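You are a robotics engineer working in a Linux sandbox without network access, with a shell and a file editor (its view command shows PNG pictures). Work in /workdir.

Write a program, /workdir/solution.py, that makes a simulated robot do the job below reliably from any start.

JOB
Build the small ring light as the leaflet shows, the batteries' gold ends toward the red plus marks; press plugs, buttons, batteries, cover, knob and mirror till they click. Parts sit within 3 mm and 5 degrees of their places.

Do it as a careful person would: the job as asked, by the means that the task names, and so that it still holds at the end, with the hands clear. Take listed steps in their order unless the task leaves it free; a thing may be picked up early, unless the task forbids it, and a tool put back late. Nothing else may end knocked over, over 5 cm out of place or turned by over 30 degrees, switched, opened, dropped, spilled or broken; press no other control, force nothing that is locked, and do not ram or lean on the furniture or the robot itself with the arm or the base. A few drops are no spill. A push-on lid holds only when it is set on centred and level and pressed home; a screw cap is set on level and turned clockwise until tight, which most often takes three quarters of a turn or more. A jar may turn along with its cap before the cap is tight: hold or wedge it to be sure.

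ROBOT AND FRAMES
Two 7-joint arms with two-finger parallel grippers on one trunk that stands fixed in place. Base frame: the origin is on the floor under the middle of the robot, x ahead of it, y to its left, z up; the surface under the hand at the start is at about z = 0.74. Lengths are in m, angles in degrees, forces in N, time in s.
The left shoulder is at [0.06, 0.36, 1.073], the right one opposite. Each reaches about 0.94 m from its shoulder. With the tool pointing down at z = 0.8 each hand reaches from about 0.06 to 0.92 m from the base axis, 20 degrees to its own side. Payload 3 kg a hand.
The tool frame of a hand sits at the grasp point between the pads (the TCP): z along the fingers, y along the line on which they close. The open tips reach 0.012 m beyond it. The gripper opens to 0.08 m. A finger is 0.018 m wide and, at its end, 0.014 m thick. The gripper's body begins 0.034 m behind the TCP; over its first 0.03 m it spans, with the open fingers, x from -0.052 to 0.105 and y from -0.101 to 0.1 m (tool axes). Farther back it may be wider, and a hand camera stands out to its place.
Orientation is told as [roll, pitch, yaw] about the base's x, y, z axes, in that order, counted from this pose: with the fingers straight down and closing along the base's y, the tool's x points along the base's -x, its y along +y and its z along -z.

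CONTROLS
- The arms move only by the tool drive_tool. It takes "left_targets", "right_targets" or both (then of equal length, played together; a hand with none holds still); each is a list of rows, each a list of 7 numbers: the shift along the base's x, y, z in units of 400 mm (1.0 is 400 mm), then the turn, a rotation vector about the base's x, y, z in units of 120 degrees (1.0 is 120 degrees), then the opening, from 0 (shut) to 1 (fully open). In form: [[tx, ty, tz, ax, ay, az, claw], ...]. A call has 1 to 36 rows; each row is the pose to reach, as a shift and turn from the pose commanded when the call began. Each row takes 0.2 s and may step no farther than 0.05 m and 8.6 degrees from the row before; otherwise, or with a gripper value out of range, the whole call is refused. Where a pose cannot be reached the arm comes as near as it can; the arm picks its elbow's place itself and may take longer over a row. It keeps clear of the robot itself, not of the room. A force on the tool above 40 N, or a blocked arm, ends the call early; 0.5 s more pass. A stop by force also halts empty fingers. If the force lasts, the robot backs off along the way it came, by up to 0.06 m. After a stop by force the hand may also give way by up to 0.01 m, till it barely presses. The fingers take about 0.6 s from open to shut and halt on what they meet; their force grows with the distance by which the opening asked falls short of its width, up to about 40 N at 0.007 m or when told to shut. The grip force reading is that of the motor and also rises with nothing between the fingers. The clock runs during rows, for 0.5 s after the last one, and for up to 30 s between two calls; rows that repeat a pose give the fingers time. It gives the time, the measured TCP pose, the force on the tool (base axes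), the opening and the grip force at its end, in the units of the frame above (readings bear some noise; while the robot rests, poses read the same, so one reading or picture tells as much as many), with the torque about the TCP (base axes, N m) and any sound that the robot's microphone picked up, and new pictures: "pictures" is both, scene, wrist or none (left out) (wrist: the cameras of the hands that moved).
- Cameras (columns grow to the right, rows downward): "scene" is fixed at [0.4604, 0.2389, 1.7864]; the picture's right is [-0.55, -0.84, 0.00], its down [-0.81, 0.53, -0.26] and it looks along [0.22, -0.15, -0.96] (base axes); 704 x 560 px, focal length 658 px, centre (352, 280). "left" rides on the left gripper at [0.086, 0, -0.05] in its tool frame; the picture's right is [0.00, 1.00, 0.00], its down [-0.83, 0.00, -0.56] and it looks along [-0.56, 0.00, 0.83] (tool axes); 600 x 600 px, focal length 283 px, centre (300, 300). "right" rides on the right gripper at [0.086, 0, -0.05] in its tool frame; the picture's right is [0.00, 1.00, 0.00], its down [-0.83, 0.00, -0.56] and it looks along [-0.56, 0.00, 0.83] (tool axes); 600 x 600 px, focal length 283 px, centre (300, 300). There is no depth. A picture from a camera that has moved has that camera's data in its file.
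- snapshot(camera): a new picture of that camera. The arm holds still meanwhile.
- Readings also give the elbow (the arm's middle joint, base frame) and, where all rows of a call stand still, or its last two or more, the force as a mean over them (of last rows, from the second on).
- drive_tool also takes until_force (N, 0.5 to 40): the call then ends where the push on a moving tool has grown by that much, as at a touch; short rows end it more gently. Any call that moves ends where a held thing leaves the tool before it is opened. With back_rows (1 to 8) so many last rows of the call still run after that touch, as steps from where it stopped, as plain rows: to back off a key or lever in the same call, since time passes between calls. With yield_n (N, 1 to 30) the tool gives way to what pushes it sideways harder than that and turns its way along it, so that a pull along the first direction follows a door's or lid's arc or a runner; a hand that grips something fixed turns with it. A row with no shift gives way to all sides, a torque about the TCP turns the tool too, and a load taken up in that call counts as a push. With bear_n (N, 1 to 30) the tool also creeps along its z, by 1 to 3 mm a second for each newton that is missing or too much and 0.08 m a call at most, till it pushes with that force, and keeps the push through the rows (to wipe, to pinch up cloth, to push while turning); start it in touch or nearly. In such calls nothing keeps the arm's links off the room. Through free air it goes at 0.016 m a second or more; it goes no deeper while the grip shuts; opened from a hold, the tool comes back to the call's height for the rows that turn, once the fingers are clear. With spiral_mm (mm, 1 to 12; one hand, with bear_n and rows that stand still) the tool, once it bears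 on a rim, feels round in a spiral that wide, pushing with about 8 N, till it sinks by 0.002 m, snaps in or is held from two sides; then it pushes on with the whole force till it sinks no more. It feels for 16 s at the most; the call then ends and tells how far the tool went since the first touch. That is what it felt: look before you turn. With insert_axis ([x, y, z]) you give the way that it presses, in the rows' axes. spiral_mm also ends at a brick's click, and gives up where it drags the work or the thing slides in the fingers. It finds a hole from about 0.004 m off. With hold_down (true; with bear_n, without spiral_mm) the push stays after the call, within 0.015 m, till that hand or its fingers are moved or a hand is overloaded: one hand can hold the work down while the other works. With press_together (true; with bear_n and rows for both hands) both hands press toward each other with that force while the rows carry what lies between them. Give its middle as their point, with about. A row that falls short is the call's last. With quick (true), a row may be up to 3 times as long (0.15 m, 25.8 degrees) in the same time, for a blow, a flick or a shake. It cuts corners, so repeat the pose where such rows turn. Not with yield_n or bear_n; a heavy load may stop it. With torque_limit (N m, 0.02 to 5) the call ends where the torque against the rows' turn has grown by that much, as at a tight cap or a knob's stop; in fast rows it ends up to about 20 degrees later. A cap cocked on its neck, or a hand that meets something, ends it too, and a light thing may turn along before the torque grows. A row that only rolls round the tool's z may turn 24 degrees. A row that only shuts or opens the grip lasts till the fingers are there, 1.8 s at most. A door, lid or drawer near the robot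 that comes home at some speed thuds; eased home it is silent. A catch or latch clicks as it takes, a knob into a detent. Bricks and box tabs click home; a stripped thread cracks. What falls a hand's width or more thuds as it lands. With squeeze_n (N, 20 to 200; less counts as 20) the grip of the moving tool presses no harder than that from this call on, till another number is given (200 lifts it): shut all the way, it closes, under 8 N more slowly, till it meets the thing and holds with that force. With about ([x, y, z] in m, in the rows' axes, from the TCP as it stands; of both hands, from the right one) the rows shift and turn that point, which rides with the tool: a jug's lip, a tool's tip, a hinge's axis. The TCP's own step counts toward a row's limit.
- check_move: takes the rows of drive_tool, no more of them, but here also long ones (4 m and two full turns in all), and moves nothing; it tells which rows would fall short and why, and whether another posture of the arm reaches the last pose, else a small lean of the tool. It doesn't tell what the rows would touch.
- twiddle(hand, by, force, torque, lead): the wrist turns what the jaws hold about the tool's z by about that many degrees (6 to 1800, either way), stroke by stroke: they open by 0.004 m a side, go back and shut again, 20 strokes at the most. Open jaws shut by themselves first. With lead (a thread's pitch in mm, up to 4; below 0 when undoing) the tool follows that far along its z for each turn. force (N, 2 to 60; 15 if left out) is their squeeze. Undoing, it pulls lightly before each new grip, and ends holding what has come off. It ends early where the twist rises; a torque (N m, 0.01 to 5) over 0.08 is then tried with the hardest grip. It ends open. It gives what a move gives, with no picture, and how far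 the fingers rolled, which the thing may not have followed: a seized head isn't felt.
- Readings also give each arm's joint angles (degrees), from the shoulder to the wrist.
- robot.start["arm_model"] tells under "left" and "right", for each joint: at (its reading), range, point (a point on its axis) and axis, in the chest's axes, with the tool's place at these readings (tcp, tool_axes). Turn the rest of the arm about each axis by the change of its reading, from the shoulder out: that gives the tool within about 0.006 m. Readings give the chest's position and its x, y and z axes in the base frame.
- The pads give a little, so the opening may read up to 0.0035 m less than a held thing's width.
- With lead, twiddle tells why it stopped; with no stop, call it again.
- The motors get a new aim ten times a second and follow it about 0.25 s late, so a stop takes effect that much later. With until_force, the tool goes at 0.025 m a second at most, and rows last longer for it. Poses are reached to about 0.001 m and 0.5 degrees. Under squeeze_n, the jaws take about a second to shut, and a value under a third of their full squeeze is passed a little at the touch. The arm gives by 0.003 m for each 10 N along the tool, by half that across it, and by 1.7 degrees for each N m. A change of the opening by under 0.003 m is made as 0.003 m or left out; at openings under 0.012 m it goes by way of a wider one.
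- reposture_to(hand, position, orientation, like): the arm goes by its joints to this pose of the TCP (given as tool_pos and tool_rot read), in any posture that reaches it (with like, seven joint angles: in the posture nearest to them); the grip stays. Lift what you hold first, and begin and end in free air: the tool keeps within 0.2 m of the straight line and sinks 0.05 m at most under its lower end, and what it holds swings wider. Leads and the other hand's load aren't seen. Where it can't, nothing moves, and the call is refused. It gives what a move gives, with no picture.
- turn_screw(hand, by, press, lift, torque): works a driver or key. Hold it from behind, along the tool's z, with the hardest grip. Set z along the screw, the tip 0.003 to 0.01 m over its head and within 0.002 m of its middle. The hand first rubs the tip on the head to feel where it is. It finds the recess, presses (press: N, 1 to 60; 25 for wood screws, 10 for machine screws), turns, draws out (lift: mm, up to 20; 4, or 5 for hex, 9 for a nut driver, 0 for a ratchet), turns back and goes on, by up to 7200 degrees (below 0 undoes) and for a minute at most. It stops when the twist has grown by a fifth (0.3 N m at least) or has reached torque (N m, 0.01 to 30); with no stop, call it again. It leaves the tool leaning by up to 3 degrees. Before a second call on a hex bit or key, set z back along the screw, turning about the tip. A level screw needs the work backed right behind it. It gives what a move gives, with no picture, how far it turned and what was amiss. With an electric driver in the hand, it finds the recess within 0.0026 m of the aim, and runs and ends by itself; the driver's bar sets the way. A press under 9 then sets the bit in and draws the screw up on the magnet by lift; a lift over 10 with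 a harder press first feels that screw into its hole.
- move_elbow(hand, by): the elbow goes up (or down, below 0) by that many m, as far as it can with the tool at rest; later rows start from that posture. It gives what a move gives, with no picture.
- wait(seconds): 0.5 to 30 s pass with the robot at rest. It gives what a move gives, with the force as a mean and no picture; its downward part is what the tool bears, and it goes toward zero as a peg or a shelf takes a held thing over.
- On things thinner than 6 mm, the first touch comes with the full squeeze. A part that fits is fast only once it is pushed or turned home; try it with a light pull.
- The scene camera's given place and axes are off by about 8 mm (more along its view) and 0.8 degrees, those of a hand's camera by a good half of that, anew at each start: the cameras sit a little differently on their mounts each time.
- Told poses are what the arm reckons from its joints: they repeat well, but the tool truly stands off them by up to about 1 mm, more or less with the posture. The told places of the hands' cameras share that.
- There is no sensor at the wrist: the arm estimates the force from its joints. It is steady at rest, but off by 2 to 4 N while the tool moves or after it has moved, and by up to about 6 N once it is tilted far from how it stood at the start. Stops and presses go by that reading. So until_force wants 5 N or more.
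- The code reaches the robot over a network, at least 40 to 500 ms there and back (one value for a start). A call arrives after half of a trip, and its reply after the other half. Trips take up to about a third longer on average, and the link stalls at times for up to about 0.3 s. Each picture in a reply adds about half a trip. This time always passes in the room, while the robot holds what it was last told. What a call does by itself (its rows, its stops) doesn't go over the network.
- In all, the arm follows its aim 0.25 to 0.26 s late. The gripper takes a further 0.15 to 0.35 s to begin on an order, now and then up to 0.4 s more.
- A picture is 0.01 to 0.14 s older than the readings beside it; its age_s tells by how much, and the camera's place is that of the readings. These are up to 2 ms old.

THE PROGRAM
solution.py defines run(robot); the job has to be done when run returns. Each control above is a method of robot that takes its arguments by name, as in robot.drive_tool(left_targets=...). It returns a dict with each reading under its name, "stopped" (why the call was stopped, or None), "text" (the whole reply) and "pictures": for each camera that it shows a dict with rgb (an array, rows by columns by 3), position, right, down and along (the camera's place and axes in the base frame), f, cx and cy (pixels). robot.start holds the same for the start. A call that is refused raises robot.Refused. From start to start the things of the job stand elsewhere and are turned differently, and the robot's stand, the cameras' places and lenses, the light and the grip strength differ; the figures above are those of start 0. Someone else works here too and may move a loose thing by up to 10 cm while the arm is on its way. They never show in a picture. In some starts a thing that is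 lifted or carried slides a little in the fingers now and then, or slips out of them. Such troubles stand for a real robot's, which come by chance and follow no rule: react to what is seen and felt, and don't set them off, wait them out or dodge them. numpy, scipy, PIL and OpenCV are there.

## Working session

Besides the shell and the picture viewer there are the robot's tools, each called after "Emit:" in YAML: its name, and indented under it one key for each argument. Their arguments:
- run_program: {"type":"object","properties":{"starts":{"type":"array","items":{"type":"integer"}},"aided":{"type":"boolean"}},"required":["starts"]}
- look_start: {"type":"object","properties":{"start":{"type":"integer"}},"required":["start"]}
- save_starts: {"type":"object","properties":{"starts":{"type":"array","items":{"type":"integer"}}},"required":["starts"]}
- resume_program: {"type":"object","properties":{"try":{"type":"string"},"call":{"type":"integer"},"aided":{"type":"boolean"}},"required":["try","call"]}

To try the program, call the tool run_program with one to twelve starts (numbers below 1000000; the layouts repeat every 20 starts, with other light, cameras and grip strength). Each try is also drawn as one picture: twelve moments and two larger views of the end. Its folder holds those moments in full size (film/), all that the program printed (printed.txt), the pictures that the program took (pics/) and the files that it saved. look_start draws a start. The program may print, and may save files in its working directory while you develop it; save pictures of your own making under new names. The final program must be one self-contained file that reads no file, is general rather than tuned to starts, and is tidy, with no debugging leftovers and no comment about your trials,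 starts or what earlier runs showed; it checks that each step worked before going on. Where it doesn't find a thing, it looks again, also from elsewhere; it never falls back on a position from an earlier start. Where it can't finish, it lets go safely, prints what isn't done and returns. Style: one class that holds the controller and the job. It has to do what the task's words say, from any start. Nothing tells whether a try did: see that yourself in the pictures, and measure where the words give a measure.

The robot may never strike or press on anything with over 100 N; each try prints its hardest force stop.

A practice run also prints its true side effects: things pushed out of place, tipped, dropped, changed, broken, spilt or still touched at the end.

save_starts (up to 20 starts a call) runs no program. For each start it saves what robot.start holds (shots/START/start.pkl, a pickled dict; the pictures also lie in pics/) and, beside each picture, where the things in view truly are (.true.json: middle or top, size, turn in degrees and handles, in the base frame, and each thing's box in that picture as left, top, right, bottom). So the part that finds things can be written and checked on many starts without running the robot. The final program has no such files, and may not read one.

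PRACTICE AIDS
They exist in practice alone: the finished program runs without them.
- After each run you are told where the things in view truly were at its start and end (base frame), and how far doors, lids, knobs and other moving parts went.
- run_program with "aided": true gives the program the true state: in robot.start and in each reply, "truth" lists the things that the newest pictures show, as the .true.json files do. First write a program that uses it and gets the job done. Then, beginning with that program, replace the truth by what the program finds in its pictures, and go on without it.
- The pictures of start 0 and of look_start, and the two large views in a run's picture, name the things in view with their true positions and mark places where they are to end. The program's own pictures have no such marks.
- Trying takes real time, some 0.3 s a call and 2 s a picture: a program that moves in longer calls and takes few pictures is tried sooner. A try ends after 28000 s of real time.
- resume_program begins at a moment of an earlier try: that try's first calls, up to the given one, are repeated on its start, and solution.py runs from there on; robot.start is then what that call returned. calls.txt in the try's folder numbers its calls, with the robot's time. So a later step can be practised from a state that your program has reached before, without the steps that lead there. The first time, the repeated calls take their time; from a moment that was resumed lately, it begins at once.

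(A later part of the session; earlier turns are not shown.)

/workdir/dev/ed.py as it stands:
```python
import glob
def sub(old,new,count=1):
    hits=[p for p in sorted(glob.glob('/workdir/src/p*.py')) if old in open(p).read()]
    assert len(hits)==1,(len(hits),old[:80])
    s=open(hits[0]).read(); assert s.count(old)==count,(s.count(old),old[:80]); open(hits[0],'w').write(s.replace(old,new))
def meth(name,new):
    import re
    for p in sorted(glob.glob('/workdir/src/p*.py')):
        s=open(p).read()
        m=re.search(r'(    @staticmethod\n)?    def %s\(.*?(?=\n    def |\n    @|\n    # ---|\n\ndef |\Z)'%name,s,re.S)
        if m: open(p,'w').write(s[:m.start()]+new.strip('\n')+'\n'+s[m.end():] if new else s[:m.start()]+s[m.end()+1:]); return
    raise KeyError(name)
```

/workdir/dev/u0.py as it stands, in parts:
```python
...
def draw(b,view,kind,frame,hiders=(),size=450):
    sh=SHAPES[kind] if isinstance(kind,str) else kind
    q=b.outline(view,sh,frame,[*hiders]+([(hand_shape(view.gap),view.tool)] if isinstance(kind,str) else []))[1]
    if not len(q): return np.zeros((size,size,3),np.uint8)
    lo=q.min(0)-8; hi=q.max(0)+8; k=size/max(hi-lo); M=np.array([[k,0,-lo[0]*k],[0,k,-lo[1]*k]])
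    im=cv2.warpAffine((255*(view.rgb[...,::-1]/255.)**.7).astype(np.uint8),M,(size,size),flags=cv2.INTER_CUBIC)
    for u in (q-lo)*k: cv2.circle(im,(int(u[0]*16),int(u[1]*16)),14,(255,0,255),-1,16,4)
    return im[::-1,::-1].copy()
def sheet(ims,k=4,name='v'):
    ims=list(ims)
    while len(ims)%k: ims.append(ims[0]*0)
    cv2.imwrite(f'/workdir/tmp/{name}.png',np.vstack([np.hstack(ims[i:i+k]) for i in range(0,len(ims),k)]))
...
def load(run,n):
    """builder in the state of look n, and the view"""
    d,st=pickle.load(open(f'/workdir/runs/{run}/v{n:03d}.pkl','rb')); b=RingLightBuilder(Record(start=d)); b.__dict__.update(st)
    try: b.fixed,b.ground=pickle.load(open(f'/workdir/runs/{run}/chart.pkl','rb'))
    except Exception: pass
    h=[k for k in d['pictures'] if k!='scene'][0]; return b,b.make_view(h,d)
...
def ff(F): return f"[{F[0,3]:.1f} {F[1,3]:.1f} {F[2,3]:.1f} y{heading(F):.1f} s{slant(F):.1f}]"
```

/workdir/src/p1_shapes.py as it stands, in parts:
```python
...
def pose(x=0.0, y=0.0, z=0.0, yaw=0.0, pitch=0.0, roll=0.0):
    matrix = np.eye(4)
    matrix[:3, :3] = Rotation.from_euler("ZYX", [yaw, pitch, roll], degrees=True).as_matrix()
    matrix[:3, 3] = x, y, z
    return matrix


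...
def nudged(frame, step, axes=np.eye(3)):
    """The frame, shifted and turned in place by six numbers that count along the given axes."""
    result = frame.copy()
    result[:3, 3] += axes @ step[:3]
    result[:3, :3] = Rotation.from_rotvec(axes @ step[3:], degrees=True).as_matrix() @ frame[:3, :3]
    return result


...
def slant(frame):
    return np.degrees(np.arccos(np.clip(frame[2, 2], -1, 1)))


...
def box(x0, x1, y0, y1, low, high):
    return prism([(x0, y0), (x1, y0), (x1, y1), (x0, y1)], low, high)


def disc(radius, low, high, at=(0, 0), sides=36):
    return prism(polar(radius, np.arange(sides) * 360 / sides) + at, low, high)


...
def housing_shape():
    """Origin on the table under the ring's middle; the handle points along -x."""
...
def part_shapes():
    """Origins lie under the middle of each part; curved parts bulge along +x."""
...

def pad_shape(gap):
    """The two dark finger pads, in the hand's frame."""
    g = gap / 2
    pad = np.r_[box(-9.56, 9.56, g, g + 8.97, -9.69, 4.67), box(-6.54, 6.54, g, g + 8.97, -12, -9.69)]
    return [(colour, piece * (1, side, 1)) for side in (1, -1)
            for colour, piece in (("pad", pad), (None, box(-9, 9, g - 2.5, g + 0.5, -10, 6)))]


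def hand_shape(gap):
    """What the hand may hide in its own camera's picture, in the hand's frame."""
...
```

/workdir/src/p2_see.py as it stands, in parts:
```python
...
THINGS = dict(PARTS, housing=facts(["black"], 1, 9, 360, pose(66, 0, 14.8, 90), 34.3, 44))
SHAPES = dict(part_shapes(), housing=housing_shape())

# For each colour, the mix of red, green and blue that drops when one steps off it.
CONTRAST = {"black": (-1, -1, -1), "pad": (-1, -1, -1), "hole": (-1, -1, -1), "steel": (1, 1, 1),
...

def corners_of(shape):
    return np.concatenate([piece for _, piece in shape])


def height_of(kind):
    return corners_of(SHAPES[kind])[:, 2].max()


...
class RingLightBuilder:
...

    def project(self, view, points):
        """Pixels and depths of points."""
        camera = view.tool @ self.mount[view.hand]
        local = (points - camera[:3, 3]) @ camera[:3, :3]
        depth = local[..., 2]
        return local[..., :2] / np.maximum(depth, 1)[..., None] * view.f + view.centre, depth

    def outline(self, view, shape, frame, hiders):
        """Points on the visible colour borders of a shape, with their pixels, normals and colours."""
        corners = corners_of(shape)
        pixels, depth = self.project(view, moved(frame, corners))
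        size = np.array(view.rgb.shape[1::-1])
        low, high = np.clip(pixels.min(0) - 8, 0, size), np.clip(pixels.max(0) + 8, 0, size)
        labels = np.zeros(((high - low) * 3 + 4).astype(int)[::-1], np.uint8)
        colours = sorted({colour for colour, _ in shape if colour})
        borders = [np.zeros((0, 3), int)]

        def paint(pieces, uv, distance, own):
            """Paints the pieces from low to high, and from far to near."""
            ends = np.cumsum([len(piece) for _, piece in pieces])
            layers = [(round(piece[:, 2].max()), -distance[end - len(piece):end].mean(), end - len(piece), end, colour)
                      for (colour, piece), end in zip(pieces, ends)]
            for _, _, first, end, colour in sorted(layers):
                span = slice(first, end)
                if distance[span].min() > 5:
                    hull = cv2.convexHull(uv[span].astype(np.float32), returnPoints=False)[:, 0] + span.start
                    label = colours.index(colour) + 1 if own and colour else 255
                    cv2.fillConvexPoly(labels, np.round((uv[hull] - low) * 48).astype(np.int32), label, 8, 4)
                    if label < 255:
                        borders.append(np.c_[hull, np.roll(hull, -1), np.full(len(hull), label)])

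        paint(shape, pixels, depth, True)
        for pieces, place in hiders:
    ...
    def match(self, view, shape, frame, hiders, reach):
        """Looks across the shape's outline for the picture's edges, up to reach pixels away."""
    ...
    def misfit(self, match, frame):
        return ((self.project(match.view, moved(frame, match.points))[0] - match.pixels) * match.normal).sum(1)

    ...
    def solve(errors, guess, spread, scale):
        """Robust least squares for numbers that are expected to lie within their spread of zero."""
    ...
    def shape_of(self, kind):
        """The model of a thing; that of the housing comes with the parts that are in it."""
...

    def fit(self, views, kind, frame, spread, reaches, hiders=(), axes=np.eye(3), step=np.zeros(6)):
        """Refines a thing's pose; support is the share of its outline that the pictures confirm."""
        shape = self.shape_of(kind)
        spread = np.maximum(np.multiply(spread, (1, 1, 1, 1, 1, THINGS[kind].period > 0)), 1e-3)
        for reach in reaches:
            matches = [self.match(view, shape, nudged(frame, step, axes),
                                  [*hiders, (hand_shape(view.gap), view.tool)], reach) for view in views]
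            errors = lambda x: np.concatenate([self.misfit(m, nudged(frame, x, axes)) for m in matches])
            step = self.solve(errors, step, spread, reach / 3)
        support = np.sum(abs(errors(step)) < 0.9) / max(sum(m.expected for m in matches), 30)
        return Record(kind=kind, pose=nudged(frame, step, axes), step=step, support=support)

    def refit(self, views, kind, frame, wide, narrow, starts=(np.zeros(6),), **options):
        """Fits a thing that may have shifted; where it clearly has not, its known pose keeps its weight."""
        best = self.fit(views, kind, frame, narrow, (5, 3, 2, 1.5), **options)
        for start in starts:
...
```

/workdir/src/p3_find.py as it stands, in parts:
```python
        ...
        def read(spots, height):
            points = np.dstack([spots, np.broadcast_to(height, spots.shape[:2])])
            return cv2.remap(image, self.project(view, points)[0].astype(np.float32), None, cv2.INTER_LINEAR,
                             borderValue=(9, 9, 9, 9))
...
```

View /workdir/tmp/v.png

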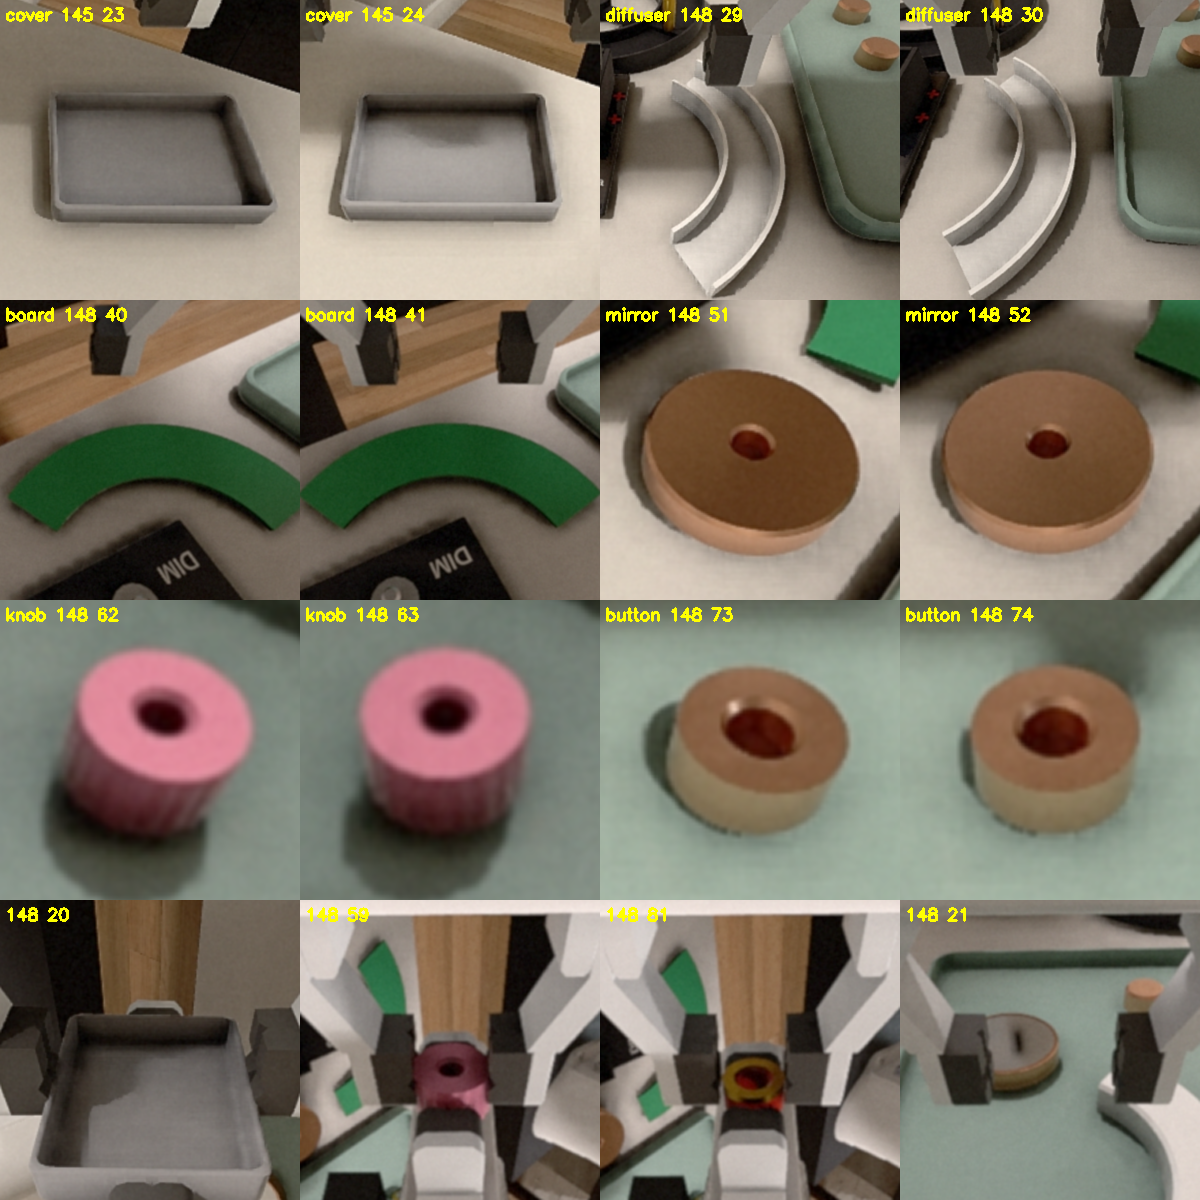

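```bash
cd /workdir; cp old/src_a/* src/; cd dev; cat > e11.py <<'E'
from ed import *
sub('''def pad_shape(gap):''','''def underside_shapes():
    """What shows on a part only when it is seen from below."""
    hole = lambda radius: [("hole", disc(radius, -0.6, 0))]
    return {"plug": [("gold", disc(8.2, 0, 1.5))] + hole(4.3), "button": hole(4.5), "mirror": hole(4.3),
            "knob": hole(4), "cover": [("shade", box(-21.6, 21.6, -30, 30, -0.6, 0))]}


def pad_shape(gap):''')
sub('''SHAPES = dict(part_shapes(), housing=housing_shape())
''','''SHAPES = dict(part_shapes(), housing=housing_shape())
UNDERSIDES = underside_shapes()
''')
sub('''def corners_of(shape):
    return np.concatenate([piece for _, piece in shape])
''','''def corners_of(shape):
    return np.concatenate([piece for _, piece in shape])


def height_of(kind):
    return corners_of(SHAPES[kind])[:, 2].max()
''')
sub('''    def project(self, view, points):
        """Pixels and depths of points."""
''','''    def sees_underside(self, view, frame):
        return (np.linalg.inv(frame) @ view.tool @ self.mount[view.hand])[2, 3] < 0

    def project(self, view, points):
        """Pixels and depths of points."""
''')
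sub('''        borders = [np.zeros((0, 3), int)]

        def paint(pieces, uv, distance, own):
            """Paints the pieces from low to high, and from far to near."""
            ends = np.cumsum([len(piece) for _, piece in pieces])
            layers = [(round(piece[:, 2].max()), -distance[end - len(piece):end].mean(), end - len(piece), end, colour)
                      for (colour, piece), end in zip(pieces, ends)]
            for _, _, first, end, colour in sorted(layers):
                span = slice(first, end)
''','''        borders, up = [np.zeros((0, 3), int)], -1 if self.sees_underside(view, frame) else 1

        def paint(pieces, uv, distance, own):
            """Paints the pieces layer by layer toward the camera, and each layer from far to near."""
            ends = np.cumsum([len(piece) for _, piece in pieces])
            spans = [slice(end - len(piece), end) for (_, piece), end in zip(pieces, ends)]
            layers = [(round((up * piece[:, 2]).max()), -distance[span].mean(), span, colour)
                      for (colour, piece), span in zip(pieces, spans)]
            for _, _, span, colour in sorted(layers, key=lambda layer: layer[:2]):
''')
meth('fit','''
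    def fit(self, views, kind, frame, spread, reaches, hiders=(), axes=np.eye(3), step=np.zeros(6)):
        """Refines a thing's pose; support is the share of its outline that the pictures confirm."""
        shapes = [self.shape_of(kind) + UNDERSIDES.get(kind, []) * int(self.sees_underside(view, frame))
                  for view in views]
        spread = np.maximum(np.multiply(spread, (1, 1, 1, 1, 1, THINGS[kind].period > 0)), 1e-3)
        for reach in reaches:
            matches = [self.match(view, shape, nudged(frame, step, axes), [*hiders, (hand_shape(view.gap), view.tool)],
                                  reach) for view, shape in zip(views, shapes)]
            errors = lambda x: np.concatenate([self.misfit(m, nudged(frame, x, axes)) for m in matches])
            step = self.solve(errors, step, spread, reach / 3)
        confirmed, expected = np.sum(abs(errors(step)) < 0.9), max(sum(m.expected for m in matches), 30)
        return Record(kind=kind, pose=nudged(frame, step, axes), step=step, support=confirmed / expected,
                      evidence=confirmed - expected / 2)
''')
E
python3 e11.py; cat > y4.py <<'E'
from u0 import *
import re
def tumbled(b,views,part):
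    kind=part.kind; middle=pose(z=height_of(kind)/2)
    turns=[pose(),pose(roll=180)]
    if kind in("plug","button","knob"): turns+=[pose(yaw=a,pitch=90) for a in range(0,360,45)]
    fits=[]
    for rise in(-3,5,13,21):
        for turn in turns:
            F=pose(*part.sight*rise)@part.pose@middle@turn@np.linalg.inv(middle)
            r=b.fit(views,kind,F,(8,8,8,20,20,8),(12,8,5,3,2,1.5),axes=F[:3,:3]); fits.append(r)
    return fits
cases=[]
for run in('020_start145','020_start148'):
    L=open(f'/workdir/runs/{run}/log.txt').read().split('\n')
    for i,l in enumerate(L):
        if l.startswith('FLIPPED'):
            k=l.split()[1]; m=re.search(r'\[(.*?) y(.*?) s',l); ns=[int(x.split()[1][1:]) for x in L[i:] if x.startswith('  look')][:2]
            cases.append((run,k,ns,pose(*np.array(m.group(1).split(),float),float(m.group(2))),'flipped'))
cases+=[('018_start81','button',[66,67],pose(603,59,743.8),'flip/tilt'),('018_start91','plug',[39,40],pose(524.8,98,743.6),'side')]
for run in('019_start105','019_start131'):
    L=open(f'/workdir/runs/{run}/log.txt').read().split('\n'); seen=set()
    for i,l in enumerate(L):
        if 'in track_part' in l and float(l.split()[-1])>.5:
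            k=l.split()[1]; m=re.search(r'\[(.*?) y(.*?) s',l); ns=[int(x.split()[1][1:]) for x in L[:i] if x.startswith('  look')][-2:]
            if k not in seen: seen.add(k); cases.append((run,k,ns,pose(*np.array(m.group(1).split(),float),float(m.group(2))),'upright'))
if __name__=='__main__':
  ims=[]
  for run,k,ns,F,what in cases:
    b,v=load(run,ns[0]); views=[v,load(run,ns[1])[1]]; t=time.time()
    fits=tumbled(b,views,Record(kind=k,pose=pose(1.5,-1)@F,sight=np.array([-.6,.1,1])))
    cls=lambda f:0 if slant(f.pose)<45 else 1 if slant(f.pose)<135 else 2
    best=[max([f for f in fits if cls(f)==c],key=lambda f:f.evidence,default=None) for c in range(3)]; w=max(fits,key=lambda f:f.evidence)
    print(run[-3:],k,what,ff(w.pose),' | '.join(f'{f.evidence:.0f} {f.support:.2f}' if f else '-' for f in best),f'{time.time()-t:.1f}s')
    if what!='upright': ims.append(draw(b,views[1],SHAPES[k]+UNDERSIDES.get(k,[])*int(b.sees_underside(views[1],w.pose)),w.pose,size=300))
  sheet(ims,5)
E
python3 y4.py
```

```text
145 cover flipped [409.4 -50.1 747.5 y29.0 s178.7] 128 0.78 | - | 130 0.69 0.9s
145 mirror flipped [498.0 -50.9 749.1 y45.0 s179.4] 22 0.54 | - | 155 0.91 0.9s
145 button flipped [461.0 130.3 742.2 y-120.0 s0.5] 74 0.97 | 40 0.75 | 62 0.78 2.6s
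148 diffuser flipped [449.1 -48.8 741.5 y-91.0 s0.6] 264 0.84 | - | 118 0.60 2.2s
148 board flipped [392.9 99.0 752.0 y-29.1 s169.7] -196 0.37 | - | 222 0.83 1.6s
148 mirror flipped [490.6 130.1 749.1 y45.0 s179.4] 3 0.50 | - | 134 0.85 0.8s
148 knob flipped [479.7 -130.1 757.4 y-60.0 s179.1] 68 0.94 | 20 0.63 | 78 0.88 2.6s
148 button flipped [469.7 260.8 754.1 y75.0 s174.8] 57 0.86 | 38 0.74 | 58 0.77 2.8s
t81 button flip/tilt [597.4 61.2 755.3 y0.4 s134.2] 44 0.76 | 66 0.78 | 66 0.78 2.7s
t91 plug side [526.2 93.9 748.2 y89.1 s94.0] -10 0.44 | 20 0.60 | -14 0.43 2.8s
105 board upright [500.0 355.4 751.6 y1.6 s0.4] 636 0.93 | - | 230 0.83 1.9s
105 plug upright [611.1 229.1 751.7 y180.0 s176.5] 58 0.85 | -7 0.46 | 60 0.81 3.1s
105 diffuser upright [504.6 -331.9 743.0 y-6.0 s0.6] 302 0.93 | - | 114 0.61 1.8s
105 button upright [514.6 -201.9 743.6 y0.0 s2.1] 36 0.76 | 27 0.70 | 21 0.61 2.4s
105 battery upright [413.1 301.0 747.2 y1.8 s7.5] 117 0.93 | - | -84 0.20 0.5s
105 mirror upright [436.7 -242.0 744.0 y0.0 s0.0] 200 0.87 | - | 0 0.50 0.8s
105 knob upright [437.2 223.3 743.5 y-0.0 s0.6] 72 0.96 | 34 0.72 | 52 0.75 2.9s
105 cover upright [422.7 -355.8 743.6 y174.1 s0.5] 186 0.96 | - | 120 0.66 0.9s
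131 board upright [523.9 298.2 751.9 y-4.0 s0.2] 670 0.95 | - | 235 0.84 1.5s
131 plug upright [568.7 164.7 752.6 y180.0 s176.9] 66 0.89 | 4 0.53 | 76 0.88 2.6s
131 diffuser upright [532.7 -343.1 743.5 y-3.0 s0.6] 336 0.94 | - | 222 0.70 1.9s
131 button upright [645.5 -218.6 743.4 y0.0 s3.8] 27 0.68 | 20 0.64 | 8 0.54 2.3s
131 battery upright [432.7 253.2 747.6 y-3.6 s2.7] 121 0.94 | - | -74 0.24 0.6s
131 mirror upright [459.8 -257.3 743.8 y0.0 s0.1] 169 0.80 | - | 10 0.53 0.7s
131 knob upright [445.9 173.3 743.4 y-0.0 s0.8] 70 0.93 | 34 0.71 | 45 0.71 2.7s
131 cover upright [452.2 -371.9 743.9 y177.1 s0.2] 206 0.98 | - | 49 0.56 0.7s
```

```bash
cd /workdir; ls; ls old old/src_a dev; cat build.sh; wc -l src/*; diff -r src old/src_a | head -150
```

```text
__pycache__
build.sh
dev
lg.sh
old
pics
runs
shots
sm.py
solution.py
src
start0
tmp
dev:
ba.py
base.py
c1.py
core0.py
d1.py
d2.py
d3.py
d4.py
d5.py
d6.py
d7.py
d8.py
d9.py
drop.py
e1.py
e10.py
e11.py
e2.py
e3.py
e4.py
e5.py
e6.py
ed.py
flip.py
geo.py
o1.py
o2.py
o3.py
o4.py
rec1.py
show.py
slides.py
t0.py
t1.py
t2.py
t3.py
t4.py
tail.py
u0.py
u1.py
u10.py
u11.py
u12.py
u13.py
u14.py
u2.py
u3.py
u4.py
u5.py
u6.py
u7.py
u8.py
u9.py
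vv.py
w1.py
w10.py
w11.py
w12.py
w13.py
w2.py
w3.py
w4.py
w5.py
w6.py
w7.py
w8.py
w9.py
x1.py
y1.py
y2.py
y3.py
y4.py

old:
final_a.py
src0
src_a
src_v0

old/src_a:
p1_shapes.py
p2_see.py
p3_find.py
p4_move.py
p5_job.py
#!/bin/bash
cd /workdir
if [ "$1" = final ]; then cat src/p*.py > solution.py; elif [ -n "$1" ]; then cat src/p*.py dev/tail.py dev/$1.py > solution.py; else cat src/p*.py dev/tail.py > solution.py; fi
python3 -m py_compile solution.py && wc -l solution.py
  136 src/p1_shapes.py
  341 src/p2_see.py
  139 src/p3_find.py
  258 src/p4_move.py
  289 src/p5_job.py
 1163 total
diff -r src/p1_shapes.py old/src_a/p1_shapes.py
114,120d113
< def underside_shapes():
<     """What shows on a part only when it is seen from below."""
<     hole = lambda radius: [("hole", disc(radius, -0.6, 0))]
<     return {"plug": [("gold", disc(8.2, 0, 1.5))] + hole(4.3), "button": hole(4.5), "mirror": hole(4.3),
<             "knob": hole(4), "cover": [("shade", box(-21.6, 21.6, -30, 30, -0.6, 0))]}
< 
< 
diff -r src/p2_see.py old/src_a/p2_see.py
34d33
< UNDERSIDES = underside_shapes()
104,107d102
< def height_of(kind):
<     return corners_of(SHAPES[kind])[:, 2].max()
< 
< 
171,173d165
<     def sees_underside(self, view, frame):
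<         return (np.linalg.inv(frame) @ view.tool @ self.mount[view.hand])[2, 3] < 0
< 
189c181
<         borders, up = [np.zeros((0, 3), int)], -1 if self.sees_underside(view, frame) else 1
---
>         borders = [np.zeros((0, 3), int)]
192c184
<             """Paints the pieces layer by layer toward the camera, and each layer from far to near."""
---
>             """Paints the pieces from low to high, and from far to near."""
194,197c186,189
<             spans = [slice(end - len(piece), end) for (_, piece), end in zip(pieces, ends)]
<             layers = [(round((up * piece[:, 2]).max()), -distance[span].mean(), span, colour)
<                       for (colour, piece), span in zip(pieces, spans)]
<             for _, _, span, colour in sorted(layers, key=lambda layer: layer[:2]):
---
>             layers = [(round(piece[:, 2].max()), -distance[end - len(piece):end].mean(), end - len(piece), end, colour)
>                       for (colour, piece), end in zip(pieces, ends)]
>             for _, _, first, end, colour in sorted(layers):
>                 span = slice(first, end)
284,285c276
<         shapes = [self.shape_of(kind) + UNDERSIDES.get(kind, []) * int(self.sees_underside(view, frame))
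<                   for view in views]
---
>         shape = self.shape_of(kind)
288,289c279,280
<             matches = [self.match(view, shape, nudged(frame, step, axes), [*hiders, (hand_shape(view.gap), view.tool)],
<                                   reach) for view, shape in zip(views, shapes)]
---
>             matches = [self.match(view, shape, nudged(frame, step, axes),
>                                   [*hiders, (hand_shape(view.gap), view.tool)], reach) for view in views]
292,294c283,284
<         confirmed, expected = np.sum(abs(errors(step)) < 0.9), max(sum(m.expected for m in matches), 30)
<         return Record(kind=kind, pose=nudged(frame, step, axes), step=step, support=confirmed / expected,
<                       evidence=confirmed - expected / 2)
---
>         support = np.sum(abs(errors(step)) < 0.9) / max(sum(m.expected for m in matches), 30)
>         return Record(kind=kind, pose=nudged(frame, step, axes), step=step, support=support)
```

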